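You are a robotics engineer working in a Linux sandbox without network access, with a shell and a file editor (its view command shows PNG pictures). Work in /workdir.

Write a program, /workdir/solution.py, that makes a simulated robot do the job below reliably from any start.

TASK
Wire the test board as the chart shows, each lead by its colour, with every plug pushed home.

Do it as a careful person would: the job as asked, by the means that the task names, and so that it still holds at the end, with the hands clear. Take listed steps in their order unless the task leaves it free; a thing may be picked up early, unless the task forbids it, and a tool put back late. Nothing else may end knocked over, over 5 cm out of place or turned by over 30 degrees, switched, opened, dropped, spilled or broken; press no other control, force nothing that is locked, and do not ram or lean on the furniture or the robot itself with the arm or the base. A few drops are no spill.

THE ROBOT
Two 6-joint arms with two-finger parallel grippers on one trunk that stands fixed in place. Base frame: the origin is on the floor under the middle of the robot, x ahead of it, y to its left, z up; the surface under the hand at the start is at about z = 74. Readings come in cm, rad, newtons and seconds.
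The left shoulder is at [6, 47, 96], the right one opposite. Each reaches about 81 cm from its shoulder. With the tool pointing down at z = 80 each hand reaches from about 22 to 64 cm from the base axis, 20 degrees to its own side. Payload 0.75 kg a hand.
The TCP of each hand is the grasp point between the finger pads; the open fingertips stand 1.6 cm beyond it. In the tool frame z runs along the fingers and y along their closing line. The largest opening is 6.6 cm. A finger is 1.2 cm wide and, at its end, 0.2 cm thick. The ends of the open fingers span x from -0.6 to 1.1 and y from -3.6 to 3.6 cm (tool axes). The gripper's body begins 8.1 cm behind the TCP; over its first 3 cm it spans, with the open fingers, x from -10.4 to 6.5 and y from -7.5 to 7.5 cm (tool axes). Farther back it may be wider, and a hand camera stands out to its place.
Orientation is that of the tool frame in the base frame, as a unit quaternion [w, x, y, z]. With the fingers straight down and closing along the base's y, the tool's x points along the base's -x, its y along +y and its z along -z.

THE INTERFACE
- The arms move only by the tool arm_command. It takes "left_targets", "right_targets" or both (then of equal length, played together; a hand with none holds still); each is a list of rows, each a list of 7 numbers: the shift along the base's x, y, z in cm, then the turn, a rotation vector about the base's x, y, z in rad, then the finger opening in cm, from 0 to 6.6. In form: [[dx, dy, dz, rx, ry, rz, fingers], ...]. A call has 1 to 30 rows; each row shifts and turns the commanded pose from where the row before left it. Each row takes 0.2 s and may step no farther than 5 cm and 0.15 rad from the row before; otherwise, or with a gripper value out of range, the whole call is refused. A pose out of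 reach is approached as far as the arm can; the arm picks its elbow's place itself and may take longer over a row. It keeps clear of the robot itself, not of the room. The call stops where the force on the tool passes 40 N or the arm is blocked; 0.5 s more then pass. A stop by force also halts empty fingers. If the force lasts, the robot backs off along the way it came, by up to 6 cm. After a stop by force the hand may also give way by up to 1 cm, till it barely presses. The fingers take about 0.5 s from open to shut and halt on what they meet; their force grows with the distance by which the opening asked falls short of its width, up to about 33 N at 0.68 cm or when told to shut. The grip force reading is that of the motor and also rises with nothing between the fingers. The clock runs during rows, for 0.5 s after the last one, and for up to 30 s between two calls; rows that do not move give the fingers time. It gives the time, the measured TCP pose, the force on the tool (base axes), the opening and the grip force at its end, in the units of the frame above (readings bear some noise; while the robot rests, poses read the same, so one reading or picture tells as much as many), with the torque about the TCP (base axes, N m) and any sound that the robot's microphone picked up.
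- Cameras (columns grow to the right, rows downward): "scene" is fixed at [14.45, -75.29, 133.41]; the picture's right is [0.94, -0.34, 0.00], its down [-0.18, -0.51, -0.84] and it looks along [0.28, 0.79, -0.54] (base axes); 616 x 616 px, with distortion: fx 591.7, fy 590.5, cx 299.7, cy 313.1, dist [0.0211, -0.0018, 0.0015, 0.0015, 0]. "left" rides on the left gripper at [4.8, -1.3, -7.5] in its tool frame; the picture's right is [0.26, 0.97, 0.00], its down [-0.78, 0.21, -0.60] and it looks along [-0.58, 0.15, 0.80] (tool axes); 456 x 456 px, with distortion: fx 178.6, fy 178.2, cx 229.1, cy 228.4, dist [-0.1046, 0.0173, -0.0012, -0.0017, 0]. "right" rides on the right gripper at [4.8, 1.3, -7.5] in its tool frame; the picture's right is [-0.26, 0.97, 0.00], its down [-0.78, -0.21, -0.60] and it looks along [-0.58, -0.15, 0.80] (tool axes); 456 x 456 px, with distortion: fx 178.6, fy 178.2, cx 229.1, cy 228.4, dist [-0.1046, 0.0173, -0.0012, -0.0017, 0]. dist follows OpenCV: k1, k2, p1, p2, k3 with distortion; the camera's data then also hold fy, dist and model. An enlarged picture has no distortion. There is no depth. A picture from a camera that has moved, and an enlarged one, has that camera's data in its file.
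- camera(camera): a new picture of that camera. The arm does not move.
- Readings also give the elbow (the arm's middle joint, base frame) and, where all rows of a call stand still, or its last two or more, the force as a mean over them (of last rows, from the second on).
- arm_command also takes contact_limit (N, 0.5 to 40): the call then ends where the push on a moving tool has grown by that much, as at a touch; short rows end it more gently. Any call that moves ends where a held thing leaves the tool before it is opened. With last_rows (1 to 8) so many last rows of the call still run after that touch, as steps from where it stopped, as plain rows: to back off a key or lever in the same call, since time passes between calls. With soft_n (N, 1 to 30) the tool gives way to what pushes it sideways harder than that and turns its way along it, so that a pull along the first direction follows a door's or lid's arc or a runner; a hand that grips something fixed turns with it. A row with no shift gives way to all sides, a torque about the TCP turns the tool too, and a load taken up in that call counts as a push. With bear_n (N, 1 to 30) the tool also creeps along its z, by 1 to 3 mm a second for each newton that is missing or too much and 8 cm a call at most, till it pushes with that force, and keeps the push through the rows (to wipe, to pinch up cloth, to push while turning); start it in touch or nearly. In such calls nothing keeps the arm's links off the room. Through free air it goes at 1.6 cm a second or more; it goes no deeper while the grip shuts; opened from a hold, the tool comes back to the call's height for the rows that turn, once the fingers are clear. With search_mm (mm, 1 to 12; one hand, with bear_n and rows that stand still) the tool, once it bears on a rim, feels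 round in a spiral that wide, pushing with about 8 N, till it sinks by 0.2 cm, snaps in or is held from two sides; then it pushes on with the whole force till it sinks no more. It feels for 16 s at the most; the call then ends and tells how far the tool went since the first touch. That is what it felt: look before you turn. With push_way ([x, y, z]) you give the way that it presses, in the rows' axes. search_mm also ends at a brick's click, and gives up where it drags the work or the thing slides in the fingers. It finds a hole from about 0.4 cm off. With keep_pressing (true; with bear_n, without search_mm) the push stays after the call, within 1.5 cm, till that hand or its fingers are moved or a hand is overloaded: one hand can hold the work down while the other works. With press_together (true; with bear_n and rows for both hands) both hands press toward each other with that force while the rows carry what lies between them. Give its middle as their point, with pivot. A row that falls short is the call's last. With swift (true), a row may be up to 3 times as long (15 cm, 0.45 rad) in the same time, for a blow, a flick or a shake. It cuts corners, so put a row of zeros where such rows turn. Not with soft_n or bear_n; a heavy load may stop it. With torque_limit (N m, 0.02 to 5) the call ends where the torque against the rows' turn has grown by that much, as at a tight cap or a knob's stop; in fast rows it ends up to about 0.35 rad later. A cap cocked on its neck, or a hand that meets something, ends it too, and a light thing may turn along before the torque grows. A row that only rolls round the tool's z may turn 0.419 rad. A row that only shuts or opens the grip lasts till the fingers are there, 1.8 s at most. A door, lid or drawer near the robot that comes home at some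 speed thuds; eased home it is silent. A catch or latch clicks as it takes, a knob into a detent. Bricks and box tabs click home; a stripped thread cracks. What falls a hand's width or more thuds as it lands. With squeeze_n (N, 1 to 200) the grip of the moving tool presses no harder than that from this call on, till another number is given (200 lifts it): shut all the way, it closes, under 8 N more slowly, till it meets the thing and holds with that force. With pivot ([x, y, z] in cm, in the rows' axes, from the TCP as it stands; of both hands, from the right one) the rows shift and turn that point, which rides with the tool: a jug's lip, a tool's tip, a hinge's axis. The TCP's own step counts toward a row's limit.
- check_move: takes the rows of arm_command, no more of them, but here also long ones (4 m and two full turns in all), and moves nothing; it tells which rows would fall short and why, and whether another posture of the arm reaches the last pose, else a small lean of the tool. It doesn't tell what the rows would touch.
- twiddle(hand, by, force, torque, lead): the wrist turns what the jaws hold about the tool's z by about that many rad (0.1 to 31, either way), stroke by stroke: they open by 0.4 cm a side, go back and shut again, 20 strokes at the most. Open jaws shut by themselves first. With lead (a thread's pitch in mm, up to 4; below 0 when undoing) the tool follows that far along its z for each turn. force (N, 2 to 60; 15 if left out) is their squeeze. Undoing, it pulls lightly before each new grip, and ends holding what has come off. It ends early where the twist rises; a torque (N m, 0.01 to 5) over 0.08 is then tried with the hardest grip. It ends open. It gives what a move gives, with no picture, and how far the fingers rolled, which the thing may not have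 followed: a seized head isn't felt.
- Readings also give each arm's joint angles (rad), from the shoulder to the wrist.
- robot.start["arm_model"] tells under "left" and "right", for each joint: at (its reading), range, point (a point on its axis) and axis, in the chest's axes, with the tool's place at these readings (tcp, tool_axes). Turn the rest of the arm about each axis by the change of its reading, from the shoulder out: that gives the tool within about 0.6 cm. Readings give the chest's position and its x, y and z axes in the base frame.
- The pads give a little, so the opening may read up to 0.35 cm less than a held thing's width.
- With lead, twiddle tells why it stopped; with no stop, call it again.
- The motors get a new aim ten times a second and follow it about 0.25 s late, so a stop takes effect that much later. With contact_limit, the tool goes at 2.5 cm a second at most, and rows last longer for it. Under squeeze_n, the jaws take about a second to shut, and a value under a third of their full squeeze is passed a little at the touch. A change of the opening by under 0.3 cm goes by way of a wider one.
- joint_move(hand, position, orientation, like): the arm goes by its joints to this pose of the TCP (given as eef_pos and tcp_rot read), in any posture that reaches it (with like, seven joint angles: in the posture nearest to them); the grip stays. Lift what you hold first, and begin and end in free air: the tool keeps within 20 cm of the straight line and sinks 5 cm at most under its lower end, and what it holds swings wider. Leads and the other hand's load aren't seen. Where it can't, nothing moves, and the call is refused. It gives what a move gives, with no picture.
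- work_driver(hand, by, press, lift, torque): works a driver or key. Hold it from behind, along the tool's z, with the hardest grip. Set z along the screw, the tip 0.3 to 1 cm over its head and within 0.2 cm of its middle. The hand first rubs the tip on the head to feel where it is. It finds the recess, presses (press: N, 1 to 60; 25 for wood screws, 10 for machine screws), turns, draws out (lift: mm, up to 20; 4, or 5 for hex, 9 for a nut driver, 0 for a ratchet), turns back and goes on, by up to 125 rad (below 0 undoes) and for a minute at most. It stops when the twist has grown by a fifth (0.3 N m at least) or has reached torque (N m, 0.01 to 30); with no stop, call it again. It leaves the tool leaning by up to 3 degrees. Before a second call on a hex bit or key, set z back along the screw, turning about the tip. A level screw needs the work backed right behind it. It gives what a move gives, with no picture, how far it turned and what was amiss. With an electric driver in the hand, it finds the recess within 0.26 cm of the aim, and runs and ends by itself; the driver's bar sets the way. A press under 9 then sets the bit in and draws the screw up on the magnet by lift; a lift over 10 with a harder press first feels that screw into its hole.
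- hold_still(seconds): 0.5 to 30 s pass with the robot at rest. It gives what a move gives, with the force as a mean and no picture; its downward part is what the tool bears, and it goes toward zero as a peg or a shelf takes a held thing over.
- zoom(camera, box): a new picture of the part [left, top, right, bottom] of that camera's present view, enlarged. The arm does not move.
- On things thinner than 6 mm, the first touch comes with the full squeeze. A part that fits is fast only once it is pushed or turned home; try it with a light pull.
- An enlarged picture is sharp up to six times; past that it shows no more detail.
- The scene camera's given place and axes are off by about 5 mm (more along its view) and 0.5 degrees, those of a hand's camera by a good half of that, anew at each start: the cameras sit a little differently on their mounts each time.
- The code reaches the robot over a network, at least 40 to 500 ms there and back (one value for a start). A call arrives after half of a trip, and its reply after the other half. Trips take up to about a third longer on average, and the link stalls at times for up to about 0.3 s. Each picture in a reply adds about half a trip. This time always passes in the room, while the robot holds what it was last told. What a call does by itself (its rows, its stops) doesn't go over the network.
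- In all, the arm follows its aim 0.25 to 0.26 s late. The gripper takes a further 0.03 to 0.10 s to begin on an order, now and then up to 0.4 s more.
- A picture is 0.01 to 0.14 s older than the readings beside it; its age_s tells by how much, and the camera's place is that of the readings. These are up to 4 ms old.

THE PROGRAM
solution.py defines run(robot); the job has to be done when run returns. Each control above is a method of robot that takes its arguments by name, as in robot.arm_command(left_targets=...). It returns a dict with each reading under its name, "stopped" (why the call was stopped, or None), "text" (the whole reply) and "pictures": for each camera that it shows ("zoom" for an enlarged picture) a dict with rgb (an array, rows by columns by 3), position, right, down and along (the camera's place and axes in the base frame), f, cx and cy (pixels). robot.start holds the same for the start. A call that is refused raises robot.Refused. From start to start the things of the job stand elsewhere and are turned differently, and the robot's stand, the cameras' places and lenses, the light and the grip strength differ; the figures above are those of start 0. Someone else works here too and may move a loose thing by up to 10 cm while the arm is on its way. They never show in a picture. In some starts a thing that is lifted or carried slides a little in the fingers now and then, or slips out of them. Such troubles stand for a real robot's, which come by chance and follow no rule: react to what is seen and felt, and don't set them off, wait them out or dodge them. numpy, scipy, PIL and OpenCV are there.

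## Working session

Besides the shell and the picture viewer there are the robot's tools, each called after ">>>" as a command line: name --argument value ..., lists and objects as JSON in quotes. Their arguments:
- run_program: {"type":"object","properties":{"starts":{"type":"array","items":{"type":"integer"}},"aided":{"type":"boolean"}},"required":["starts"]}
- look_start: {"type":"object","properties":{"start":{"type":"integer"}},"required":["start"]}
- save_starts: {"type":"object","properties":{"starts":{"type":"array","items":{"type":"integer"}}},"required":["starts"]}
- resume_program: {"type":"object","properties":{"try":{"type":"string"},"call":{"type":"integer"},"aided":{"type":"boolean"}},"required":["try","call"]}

Start 0 reads:
t: 0.0
left_eef_pos: [34.44, 8.02, 98.72]
left_tcp_rot: [-0.005, 0.001, 1.0, 0.006]
left_wrist_force: [0.2, -0.4, 0.9]
left_moment: [0.01, 0.0, -0.02]
left_finger_gap: 6.61
left_gripper_force: 0.0
left_joint angles: [0.941, 0.459, 0.0, 1.164, 0.002, 1.534, 0.937]
left_elbow: [17.14, 32.09, 120.37]
right_eef_pos: [31.75, -15.67, 107.34]
right_tcp_rot: [-0.004, 0.002, 1.0, -0.004]
right_wrist_force: [-0.1, 1.3, -0.1]
right_moment: [-0.03, 0.0, -0.03]
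right_finger_gap: 6.61
right_gripper_force: 0.0
right_joint angles: [0.881, 0.168, 0.0, 1.311, 0.002, 1.674, 0.885]
right_elbow: [12.89, -38.72, 124.72]
chest position: [-0.02, 0.0, 96.0]
chest axes: [[1.0, -0.0002, 0.0], [0.0002, 1.0, 0.0], [0.0, 0.0, 1.0]]
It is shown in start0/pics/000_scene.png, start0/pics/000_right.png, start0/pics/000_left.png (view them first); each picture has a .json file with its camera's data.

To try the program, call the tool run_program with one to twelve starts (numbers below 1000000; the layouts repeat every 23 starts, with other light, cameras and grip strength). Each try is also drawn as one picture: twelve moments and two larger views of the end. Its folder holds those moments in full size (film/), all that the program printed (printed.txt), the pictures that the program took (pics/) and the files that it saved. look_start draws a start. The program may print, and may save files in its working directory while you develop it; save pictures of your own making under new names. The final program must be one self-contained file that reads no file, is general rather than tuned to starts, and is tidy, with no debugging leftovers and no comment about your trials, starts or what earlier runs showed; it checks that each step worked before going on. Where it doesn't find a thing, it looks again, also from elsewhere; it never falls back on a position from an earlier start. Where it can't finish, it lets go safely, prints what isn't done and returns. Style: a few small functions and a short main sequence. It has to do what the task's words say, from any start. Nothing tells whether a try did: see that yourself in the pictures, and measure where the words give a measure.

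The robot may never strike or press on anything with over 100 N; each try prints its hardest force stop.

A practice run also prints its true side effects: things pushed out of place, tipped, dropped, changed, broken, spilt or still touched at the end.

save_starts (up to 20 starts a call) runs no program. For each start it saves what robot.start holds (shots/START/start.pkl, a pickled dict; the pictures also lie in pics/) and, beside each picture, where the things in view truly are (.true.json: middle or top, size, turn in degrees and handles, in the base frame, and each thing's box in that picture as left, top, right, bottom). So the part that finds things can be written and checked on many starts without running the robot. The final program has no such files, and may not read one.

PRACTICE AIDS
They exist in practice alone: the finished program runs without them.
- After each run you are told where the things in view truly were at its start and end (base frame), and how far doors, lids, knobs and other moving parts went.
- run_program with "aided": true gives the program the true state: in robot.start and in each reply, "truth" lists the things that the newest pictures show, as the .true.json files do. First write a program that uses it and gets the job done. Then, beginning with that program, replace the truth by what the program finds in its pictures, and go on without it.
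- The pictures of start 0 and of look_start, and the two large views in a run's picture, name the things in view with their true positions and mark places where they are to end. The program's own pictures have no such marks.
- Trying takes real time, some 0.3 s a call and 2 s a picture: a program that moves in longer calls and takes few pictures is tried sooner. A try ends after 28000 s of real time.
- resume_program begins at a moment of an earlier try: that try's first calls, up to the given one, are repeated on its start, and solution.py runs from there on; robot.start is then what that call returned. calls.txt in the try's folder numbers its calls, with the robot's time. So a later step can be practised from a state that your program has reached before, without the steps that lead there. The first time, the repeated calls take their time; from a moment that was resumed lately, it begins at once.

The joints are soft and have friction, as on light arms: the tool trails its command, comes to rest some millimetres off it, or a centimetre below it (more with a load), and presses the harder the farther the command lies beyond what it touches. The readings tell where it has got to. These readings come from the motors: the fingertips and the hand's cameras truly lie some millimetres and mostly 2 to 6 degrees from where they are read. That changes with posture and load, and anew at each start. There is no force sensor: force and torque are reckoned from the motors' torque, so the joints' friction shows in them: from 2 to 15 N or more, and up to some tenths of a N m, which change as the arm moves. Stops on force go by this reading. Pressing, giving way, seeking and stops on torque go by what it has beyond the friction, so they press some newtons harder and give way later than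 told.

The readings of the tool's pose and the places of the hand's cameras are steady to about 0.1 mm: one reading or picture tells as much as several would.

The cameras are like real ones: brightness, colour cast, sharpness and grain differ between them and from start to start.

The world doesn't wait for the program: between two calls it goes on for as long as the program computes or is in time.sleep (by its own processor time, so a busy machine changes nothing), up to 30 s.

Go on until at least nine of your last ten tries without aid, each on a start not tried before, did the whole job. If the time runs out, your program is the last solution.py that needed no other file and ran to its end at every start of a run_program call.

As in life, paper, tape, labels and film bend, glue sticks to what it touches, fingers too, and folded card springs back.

```bash
cd /workdir && ls -laR . | head -50 && cat start0/pics/*.json
```

```text
.:
total 16
drwxr-xr-x  4 agent agent 4096 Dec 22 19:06 .
drwxr-xr-x 22 root  root  4096 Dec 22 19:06 ..
drwxr-xr-x  2 agent agent 4096 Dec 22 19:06 pics
drwxr-xr-x  3 agent agent 4096 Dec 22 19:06 start0

./pics:
total 8
drwxr-xr-x 2 agent agent 4096 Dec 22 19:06 .
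drwxr-xr-x 4 agent agent 4096 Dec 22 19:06 ..

./start0:
total 12
drwxr-xr-x 3 agent agent 4096 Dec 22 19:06 .
drwxr-xr-x 4 agent agent 4096 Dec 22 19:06 ..
drwxr-xr-x 2 agent agent 4096 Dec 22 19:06 pics

./start0/pics:
total 1032
drwxr-xr-x 2 agent agent   4096 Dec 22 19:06 .
drwxr-xr-x 3 agent agent   4096 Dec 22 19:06 ..
-rw-r--r-- 1 agent agent    274 Jan  1  1970 000_left.json
-rw-r--r-- 1 agent agent 265506 Jan  1  1970 000_left.png
-rw-r--r-- 1 agent agent    275 Jan  1  1970 000_right.json
-rw-r--r-- 1 agent agent 267223 Jan  1  1970 000_right.png
-rw-r--r-- 1 agent agent    275 Jan  1  1970 000_scene.json
-rw-r--r-- 1 agent agent 496071 Jan  1  1970 000_scene.png
{"position": [29.7, 6.71, 106.27], "right": [-0.2545, 0.9669, 0.0145], "down": [0.7816, 0.1968, 0.5919], "along": [0.5695, 0.1619, -0.8058], "f": 178.6, "cx": 229.1, "cy": 228.4, "fy": 178.2, "dist": [-0.1046, 0.0173, -0.0012, -0.0017, 0], "model": "radial", "age_s": 0.036}{"position": [27.02, -14.23, 114.84], "right": [0.26, 0.9656, -0.0089], "down": [0.779, -0.2043, 0.5927], "along": [0.5706, -0.161, -0.8054], "f": 178.6, "cx": 229.1, "cy": 228.4, "fy": 178.2, "dist": [-0.1046, 0.0173, -0.0012, -0.0017, 0], "model": "radial", "age_s": 0.048}{"position": [14.45, -75.29, 133.41], "right": [0.9413, -0.3376, 0.0], "down": [-0.1838, -0.5124, -0.8388], "along": [0.2832, 0.7896, -0.5444], "f": 591.7, "cx": 299.7, "cy": 313.1, "fy": 590.5, "dist": [0.0211, -0.0018, 0.0015, 0.0015, 0], "model": "radial", "age_s": 0.032}
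```

View /workdir/start0/pics/000_scene.png

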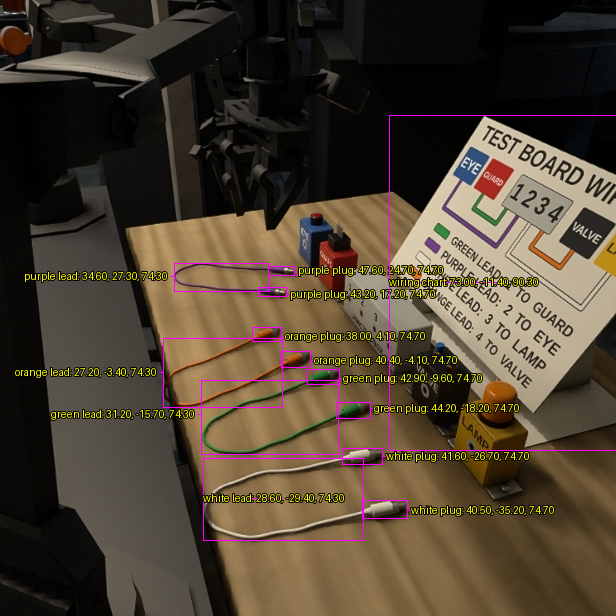

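View /workdir/start0/pics/000_right.png

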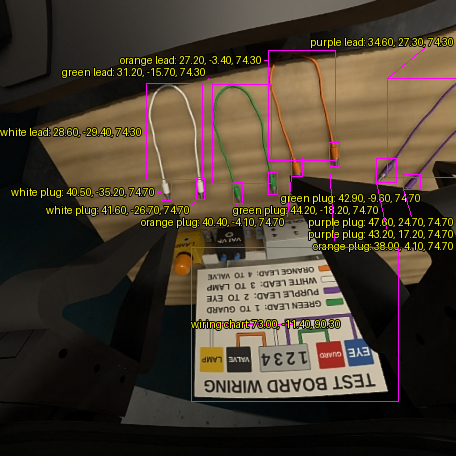

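View /workdir/start0/pics/000_left.png

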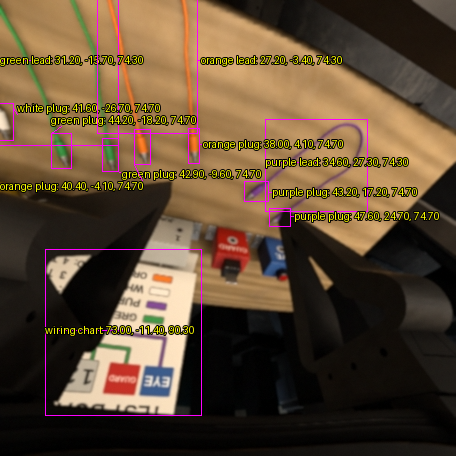

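>>> save_starts --starts '[0,1,2,3,4,5,6,7,8,9,10,11,12,13,14,15,16,17,18,19]'

```text
shots/0: start.pkl, pics/000_scene.true.json, pics/000_right.true.json, pics/000_left.true.json
shots/1: start.pkl, pics/000_scene.true.json, pics/000_right.true.json, pics/000_left.true.json
shots/2: start.pkl, pics/000_scene.true.json, pics/000_right.true.json, pics/000_left.true.json
shots/3: start.pkl, pics/000_scene.true.json, pics/000_right.true.json, pics/000_left.true.json
shots/4: start.pkl, pics/000_scene.true.json, pics/000_right.true.json, pics/000_left.true.json
shots/5: start.pkl, pics/000_scene.true.json, pics/000_right.true.json, pics/000_left.true.json
shots/6: start.pkl, pics/000_scene.true.json, pics/000_right.true.json, pics/000_left.true.json
shots/7: start.pkl, pics/000_scene.true.json, pics/000_right.true.json, pics/000_left.true.json
shots/8: start.pkl, pics/000_scene.true.json, pics/000_right.true.json, pics/000_left.true.json
shots/9: start.pkl, pics/000_scene.true.json, pics/000_right.true.json, pics/000_left.true.json
shots/10: start.pkl, pics/000_scene.true.json, pics/000_right.true.json, pics/000_left.true.json
shots/11: start.pkl, pics/000_scene.true.json, pics/000_right.true.json, pics/000_left.true.json
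shots/12: start.pkl, pics/000_scene.true.json, pics/000_right.true.json, pics/000_left.true.json
shots/13: start.pkl, pics/000_scene.true.json, pics/000_right.true.json, pics/000_left.true.json
shots/14: start.pkl, pics/000_scene.true.json, pics/000_right.true.json, pics/000_left.true.json
shots/15: start.pkl, pics/000_scene.true.json, pics/000_right.true.json, pics/000_left.true.json
shots/16: start.pkl, pics/000_scene.true.json, pics/000_right.true.json, pics/000_left.true.json
shots/17: start.pkl, pics/000_scene.true.json, pics/000_right.true.json, pics/000_left.true.json
shots/18: start.pkl, pics/000_scene.true.json, pics/000_right.true.json, pics/000_left.true.json
shots/19: start.pkl, pics/000_scene.true.json, pics/000_right.true.json, pics/000_left.true.json
```

>>> look_start --start 1

```text
t: 0.0
left_eef_pos: [27.56, 9.11, 105.63]
left_tcp_rot: [-0.004, 0.001, 1.0, 0.006]
left_wrist_force: [-0.5, -0.8, 0.4]
left_moment: [0.03, -0.02, 0.0]
left_finger_gap: 6.6
left_gripper_force: 0.0
left_joint angles: [1.054, 0.278, 0.0, 1.215, 0.0, 1.663, 1.052]
left_elbow: [13.23, 35.12, 123.46]
right_eef_pos: [32.34, -14.5, 105.4]
right_tcp_rot: [-0.003, 0.0, 1.0, -0.004]
right_wrist_force: [-0.2, -0.1, -0.4]
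right_moment: [-0.01, 0.03, -0.02]
right_finger_gap: 6.6
right_gripper_force: 0.0
right_joint angles: [0.89, 0.211, 0.0, 1.318, 0.0, 1.627, 0.888]
right_elbow: [13.86, -37.84, 124.01]
chest position: [0.01, 0.01, 96.02]
chest axes: [[1.0, 0.0, 0.0], [0.0, 1.0, 0.0], [0.0, 0.0, 1.0]]
pictures: runs/002_start1/pics/000_scene.png, runs/002_start1/pics/000_right.png, runs/002_start1/pics/000_left.png
```

>>> save_starts --starts '[20,21,22,23,24,25,26,27,28,29,30,31,32,33,34,35,36,37,38,39]'

```text
shots/20: start.pkl, pics/000_scene.true.json, pics/000_right.true.json, pics/000_left.true.json
shots/21: start.pkl, pics/000_scene.true.json, pics/000_right.true.json, pics/000_left.true.json
shots/22: start.pkl, pics/000_scene.true.json, pics/000_right.true.json, pics/000_left.true.json
shots/23: start.pkl, pics/000_scene.true.json, pics/000_right.true.json, pics/000_left.true.json
shots/24: start.pkl, pics/000_scene.true.json, pics/000_right.true.json, pics/000_left.true.json
shots/25: start.pkl, pics/000_scene.true.json, pics/000_right.true.json, pics/000_left.true.json
shots/26: start.pkl, pics/000_scene.true.json, pics/000_right.true.json, pics/000_left.true.json
shots/27: start.pkl, pics/000_scene.true.json, pics/000_right.true.json, pics/000_left.true.json
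shots/28: start.pkl, pics/000_scene.true.json, pics/000_right.true.json, pics/000_left.true.json
shots/29: start.pkl, pics/000_scene.true.json, pics/000_right.true.json, pics/000_left.true.json
shots/30: start.pkl, pics/000_scene.true.json, pics/000_right.true.json, pics/000_left.true.json
shots/31: start.pkl, pics/000_scene.true.json, pics/000_right.true.json, pics/000_left.true.json
shots/32: start.pkl, pics/000_scene.true.json, pics/000_right.true.json, pics/000_left.true.json
shots/33: start.pkl, pics/000_scene.true.json, pics/000_right.true.json, pics/000_left.true.json
shots/34: start.pkl, pics/000_scene.true.json, pics/000_right.true.json, pics/000_left.true.json
shots/35: start.pkl, pics/000_scene.true.json, pics/000_right.true.json, pics/000_left.true.json
shots/36: start.pkl, pics/000_scene.true.json, pics/000_right.true.json, pics/000_left.true.json
shots/37: start.pkl, pics/000_scene.true.json, pics/000_right.true.json, pics/000_left.true.json
shots/38: start.pkl, pics/000_scene.true.json, pics/000_right.true.json, pics/000_left.true.json
shots/39: start.pkl, pics/000_scene.true.json, pics/000_right.true.json, pics/000_left.true.json
```

```bash
cd /workdir && ls -R shots/0 runs; cat shots/0/pics/000_scene.true.json; echo; python3 -c "
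import pickle
d=pickle.load(open('shots/0/start.pkl','rb'))
for k,v in d.items():
    if k!='pictures': print(k, repr(v))
print({k:{a:(b if a!='rgb' else b.shape) for a,b in v.items()} for k,v in d['pictures'].items()})
"; nproc; free -g; python3 -V; pip list 2>/dev/null
```

```text
runs:
002_start1

runs/002_start1:
pics

runs/002_start1/pics:
000_left.json
000_left.png
000_right.json
000_right.png
000_scene.json
000_scene.png

shots/0:
pics
start.pkl

shots/0/pics:
000_left.json
000_left.png
000_left.true.json
000_right.json
000_right.png
000_right.true.json
000_scene.json
000_scene.png
000_scene.true.json
{"time_s": 0.0, "things": [{"name": "green lead", "centre": [31.2, -15.7, 74.3], "corners": [[41.7, -18.5, 74.7], [40.5, -10.0, 74.7], [23.4, -14.2, 74.2], [24.3, -19.1, 74.2]], "top_z": 74.7, "box": [201, 380, 338, 454]}, {"name": "green plug", "centre": [42.9, -9.6, 74.7], "size": [1.4, 1.4, 5.4], "yaw": -82.0, "tilt": 90, "foot_top_z": [74.0, 75.4], "box": [307, 369, 339, 384]}, {"name": "green plug", "centre": [44.2, -18.2, 74.7], "size": [1.4, 1.4, 5.4], "yaw": -82.0, "tilt": 90, "foot_top_z": [74.0, 75.4], "box": [336, 402, 370, 418]}, {"name": "purple lead", "centre": [34.6, 27.3, 74.3], "corners": [[45.4, 25.9, 74.7], [31.5, 33.5, 74.2], [26.9, 28.3, 74.2], [41.0, 18.5, 74.7]], "top_z": 74.7, "box": [174, 263, 268, 291]}, {"name": "purple plug", "centre": [47.6, 24.7, 74.7], "size": [1.4, 1.4, 5.4], "yaw": -120.0, "tilt": 90, "foot_top_z": [74.0, 75.4], "box": [268, 266, 294, 275]}, {"name": "purple plug", "centre": [43.2, 17.2, 74.7], "size": [1.4, 1.4, 5.4], "yaw": -120.0, "tilt": 90, "foot_top_z": [74.0, 75.4], "box": [258, 287, 286, 296]}, {"name": "white lead", "centre": [28.6, -29.4, 74.3], "corners": [[39.1, -26.4, 74.7], [22.0, -25.6, 74.2], [20.8, -30.5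, 74.2], [38.0, -34.9, 74.7]], "top_z": 74.7, "box": [203, 458, 363, 540]}, {"name": "white plug", "centre": [41.6, -26.7, 74.7], "size": [1.4, 1.4, 5.4], "yaw": -97.0, "tilt": 90, "foot_top_z": [74.0, 75.4], "box": [342, 448, 382, 464]}, {"name": "white plug", "centre": [40.5, -35.2, 74.7], "size": [1.4, 1.4, 5.4], "yaw": -97.0, "tilt": 90, "foot_top_z": [74.0, 75.4], "box": [362, 500, 407, 518]}, {"name": "orange lead", "centre": [27.2, -3.4, 74.3], "corners": [[38.0, -4.8, 74.7], [35.6, 3.5, 74.7], [20.5, -1.3, 74.2], [21.1, -8.2, 74.2]], "top_z": 74.7, "box": [163, 338, 282, 407]}, {"name": "orange plug", "centre": [38.0, 4.1, 74.7], "size": [1.4, 1.4, 5.4], "yaw": -74.0, "tilt": 90, "foot_top_z": [74.0, 75.4], "box": [252, 327, 281, 341]}, {"name": "orange plug", "centre": [40.4, -4.1, 74.7], "size": [1.4, 1.4, 5.4], "yaw": -74.0, "tilt": 90, "foot_top_z": [74.0, 75.4], "box": [281, 351, 310, 367]}, {"name": "wiring chart", "centre": [73.0, -11.4, 90.3], "size": [42.0, 19.3, 32.5], "yaw": -91.0, "tilt": 0, "foot_top_z": [74.0, 106.5], "box": [389, 115, 618, 450]}]}
stopped None
text 't: 0.0\nleft_eef_pos: [34.44, 8.02, 98.72]\nleft_tcp_rot: [-0.005, 0.001, 1.0, 0.006]\nleft_wrist_force: [0.2, -0.4, 0.9]\nleft_moment: [0.01, 0.0, -0.02]\nleft_finger_gap: 6.61\nleft_gripper_force: 0.0\nleft_joint angles: [0.941, 0.459, 0.0, 1.164, 0.002, 1.534, 0.937]\nleft_elbow: [17.14, 32.09, 120.37]\nright_eef_pos: [31.75, -15.67, 107.34]\nright_tcp_rot: [-0.004, 0.002, 1.0, -0.004]\nright_wrist_force: [-0.1, 1.3, -0.1]\nright_moment: [-0.03, 0.0, -0.03]\nright_finger_gap: 6.61\nright_gripper_force: 0.0\nright_joint angles: [0.881, 0.168, 0.0, 1.311, 0.002, 1.674, 0.885]\nright_elbow: [12.89, -38.72, 124.72]\nchest position: [-0.02, 0.0, 96.0]\nchest axes: [[1.0, -0.0002, 0.0], [0.0002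, 1.0, 0.0], [0.0, 0.0, 1.0]]'
t 0.0
left_eef_pos [34.44, 8.02, 98.72]
left_tcp_rot [-0.005, 0.001, 1.0, 0.006]
left_wrist_force [0.2, -0.4, 0.9]
left_moment [0.01, 0.0, -0.02]
left_finger_gap 6.61
left_gripper_force 0.0
left_joint angles [0.941, 0.459, 0.0, 1.164, 0.002, 1.534, 0.937]
left_elbow [17.14, 32.09, 120.37]
right_eef_pos [31.75, -15.67, 107.34]
right_tcp_rot [-0.004, 0.002, 1.0, -0.004]
right_wrist_force [-0.1, 1.3, -0.1]
right_moment [-0.03, 0.0, -0.03]
right_finger_gap 6.61
right_gripper_force 0.0
right_joint angles [0.881, 0.168, 0.0, 1.311, 0.002, 1.674, 0.885]
right_elbow [12.89, -38.72, 124.72]
chest position [-0.02, 0.0, 96.0]
chest axes [[1.0, -0.0002, 0.0], [0.0002, 1.0, 0.0], [0.0, 0.0, 1.0]]
arm_model {'left': {'at': [0.94003, 0.45832, 0.0, 1.16483, 0.0014, 1.53467, 0.93811], 'range': [[-3.05433, 3.05433], [-1.81514, 1.22173], [0.0, 0.0], [0.03491, 3.10669], [-3.05433, 3.05433], [-1.8326, 2.19911], [-3.05433, 3.05433]], 'point': [[6.0, 47.0, -4.8], [6.0, 47.0, 0.0], [6.0, 47.0, 0.0], [16.98, 31.97, 24.27], [28.75, 15.84, 23.23], [34.64, 7.77, 22.7], [34.53, 7.9, 12.23]], 'axis': [[0.0, 0.0, -1.0], [0.8076, 0.5897, 0.0], [0.0, 0.0, 0.0], [0.8076, 0.5897, 0.0], [-0.5889, 0.8065, 0.0522], [0.8076, 0.5898, -0.0015], [0.0107, -0.0121, 0.9999]], 'slides': [False, False, False, False, False, False, False], 'tcp': [34.44, 8.02, 2.73], 'tool_axes': [[-1.0, 0.0011, 0.0099], [0.0013, 0.9999, 0.0121], [-0.0099, 0.0121, -0.9999]]}, 'right': {'at': [0.88226, 0.16842, 0.0, 1.31074, 0.00157, 1.67342, 0.88558], 'range': [[-3.05433, 3.05433], [-1.81514, 1.22173], [0.0, 0.0], [0.03491, 3.10669], [-3.05433, 3.05433], [-1.8326, 2.19911], [-3.05433, 3.05433]], 'point': [[6.0, -47.0, -4.81], [6.0, -47.0, 0.0], [6.0, -47.0, 0.0], [12.93, -38.58, 28.58], [25.58, -23.21, 30.41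], [31.91, -15.52, 31.32], [31.82, -15.6, 20.85]], 'axis': [[0.0, 0.0, 1.0], [-0.7721, 0.6354, 0.0], [0.0, 0.0, 0.0], [-0.7721, 0.6354, 0.0], [0.6328, 0.7689, 0.0915], [-0.7722, 0.6353, 0.0015], [-0.0082, -0.0075, -0.9999]], 'slides': [False, False, False, False, False, False, False], 'tcp': [31.75, -15.67, 11.35], 'tool_axes': [[-1.0, 0.004, 0.0073], [0.0039, 1.0, -0.0076], [-0.0074, -0.0075, -0.9999]]}}
{'scene': {'position': array([ 14.45, -75.29, 133.41]), 'right': array([ 0.9413, -0.3376,  0.    ]), 'down': array([-0.1838, -0.5124, -0.8388]), 'along': array([ 0.2832,  0.7896, -0.5444]), 'f': 591.7, 'cx': 299.7, 'cy': 313.1, 'fy': 590.5, 'dist': array([ 0.0211, -0.0018,  0.0015,  0.0015,  0.    ]), 'model': 'radial', 'age_s': 0.032, 'rgb': (616, 616, 3)}, 'right': {'position': array([ 27.02, -14.23, 114.84]), 'right': array([ 0.26  ,  0.9656, -0.0089]), 'down': array([ 0.779 , -0.2043,  0.5927]), 'along': array([ 0.5706, -0.161 , -0.8054]), 'f': 178.6, 'cx': 229.1, 'cy': 228.4, 'fy': 178.2, 'dist': array([-0.1046,  0.0173, -0.0012, -0.0017,  0.    ]), 'model': 'radial', 'age_s': 0.048, 'rgb': (456, 456, 3)}, 'left': {'position': array([ 29.7 ,   6.71, 106.27]), 'right': array([-0.2545,  0.9669,  0.0145]), 'down': array([0.7816, 0.1968, 0.5919]), 'along': array([ 0.5695,  0.1619, -0.8058]), 'f': 178.6, 'cx': 229.1, 'cy': 228.4, 'fy': 178.2, 'dist': array([-0.1046,  0.0173, -0.0012, -0.0017,  0.    ]), 'model': 'radial', 'age_s': 0.036, 'rgb': (456, 456, 3)}}
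2
               total        used        free      shared  buff/cache   available
Mem:               3           0           3           0           0           3
Swap:              0           0           0
Python 3.13.15
```

```bash
cd /workdir && python3 -c "
import numpy, scipy, cv2, PIL
print(numpy.__version__, scipy.__version__, cv2.__version__, PIL.__version__)
import pickle, numpy as np
from PIL import Image
for g in range(4):
    ims=[]
    for s in range(g*6,g*6+6):
        d=pickle.load(open(f'shots/{s}/start.pkl','rb'))
        ims.append(d['pictures']['scene']['rgb'])
    Image.fromarray(np.vstack([np.hstack(ims[:3]),np.hstack(ims[3:])])).save(f'pics/scenes{g}.png')
"; python3 -c "import matplotlib" ; python3 -c "import sklearn"; python3 -c "import torch"; which gcc cc; fc-list | head
```

```text
2.3.5 1.16.1 4.12.0 12.3.0Traceback (most recent call last):
  File "<string>", line 1, in <module>
    import matplotlib
ModuleNotFoundError: No module named 'matplotlib'
Traceback (most recent call last):
  File "<string>", line 1, in <module>
    import sklearn
ModuleNotFoundError: No module named 'sklearn'
Traceback (most recent call last):
  File "<string>", line 1, in <module>
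    import torch
ModuleNotFoundError: No module named 'torch'
which: no gcc in (/usr/local/sbin:/usr/local/bin:/usr/sbin:/usr/bin:/sbin:/bin)
which: no cc in (/usr/local/sbin:/usr/local/bin:/usr/sbin:/usr/bin:/sbin:/bin)
bash: fc-list: command not found
```

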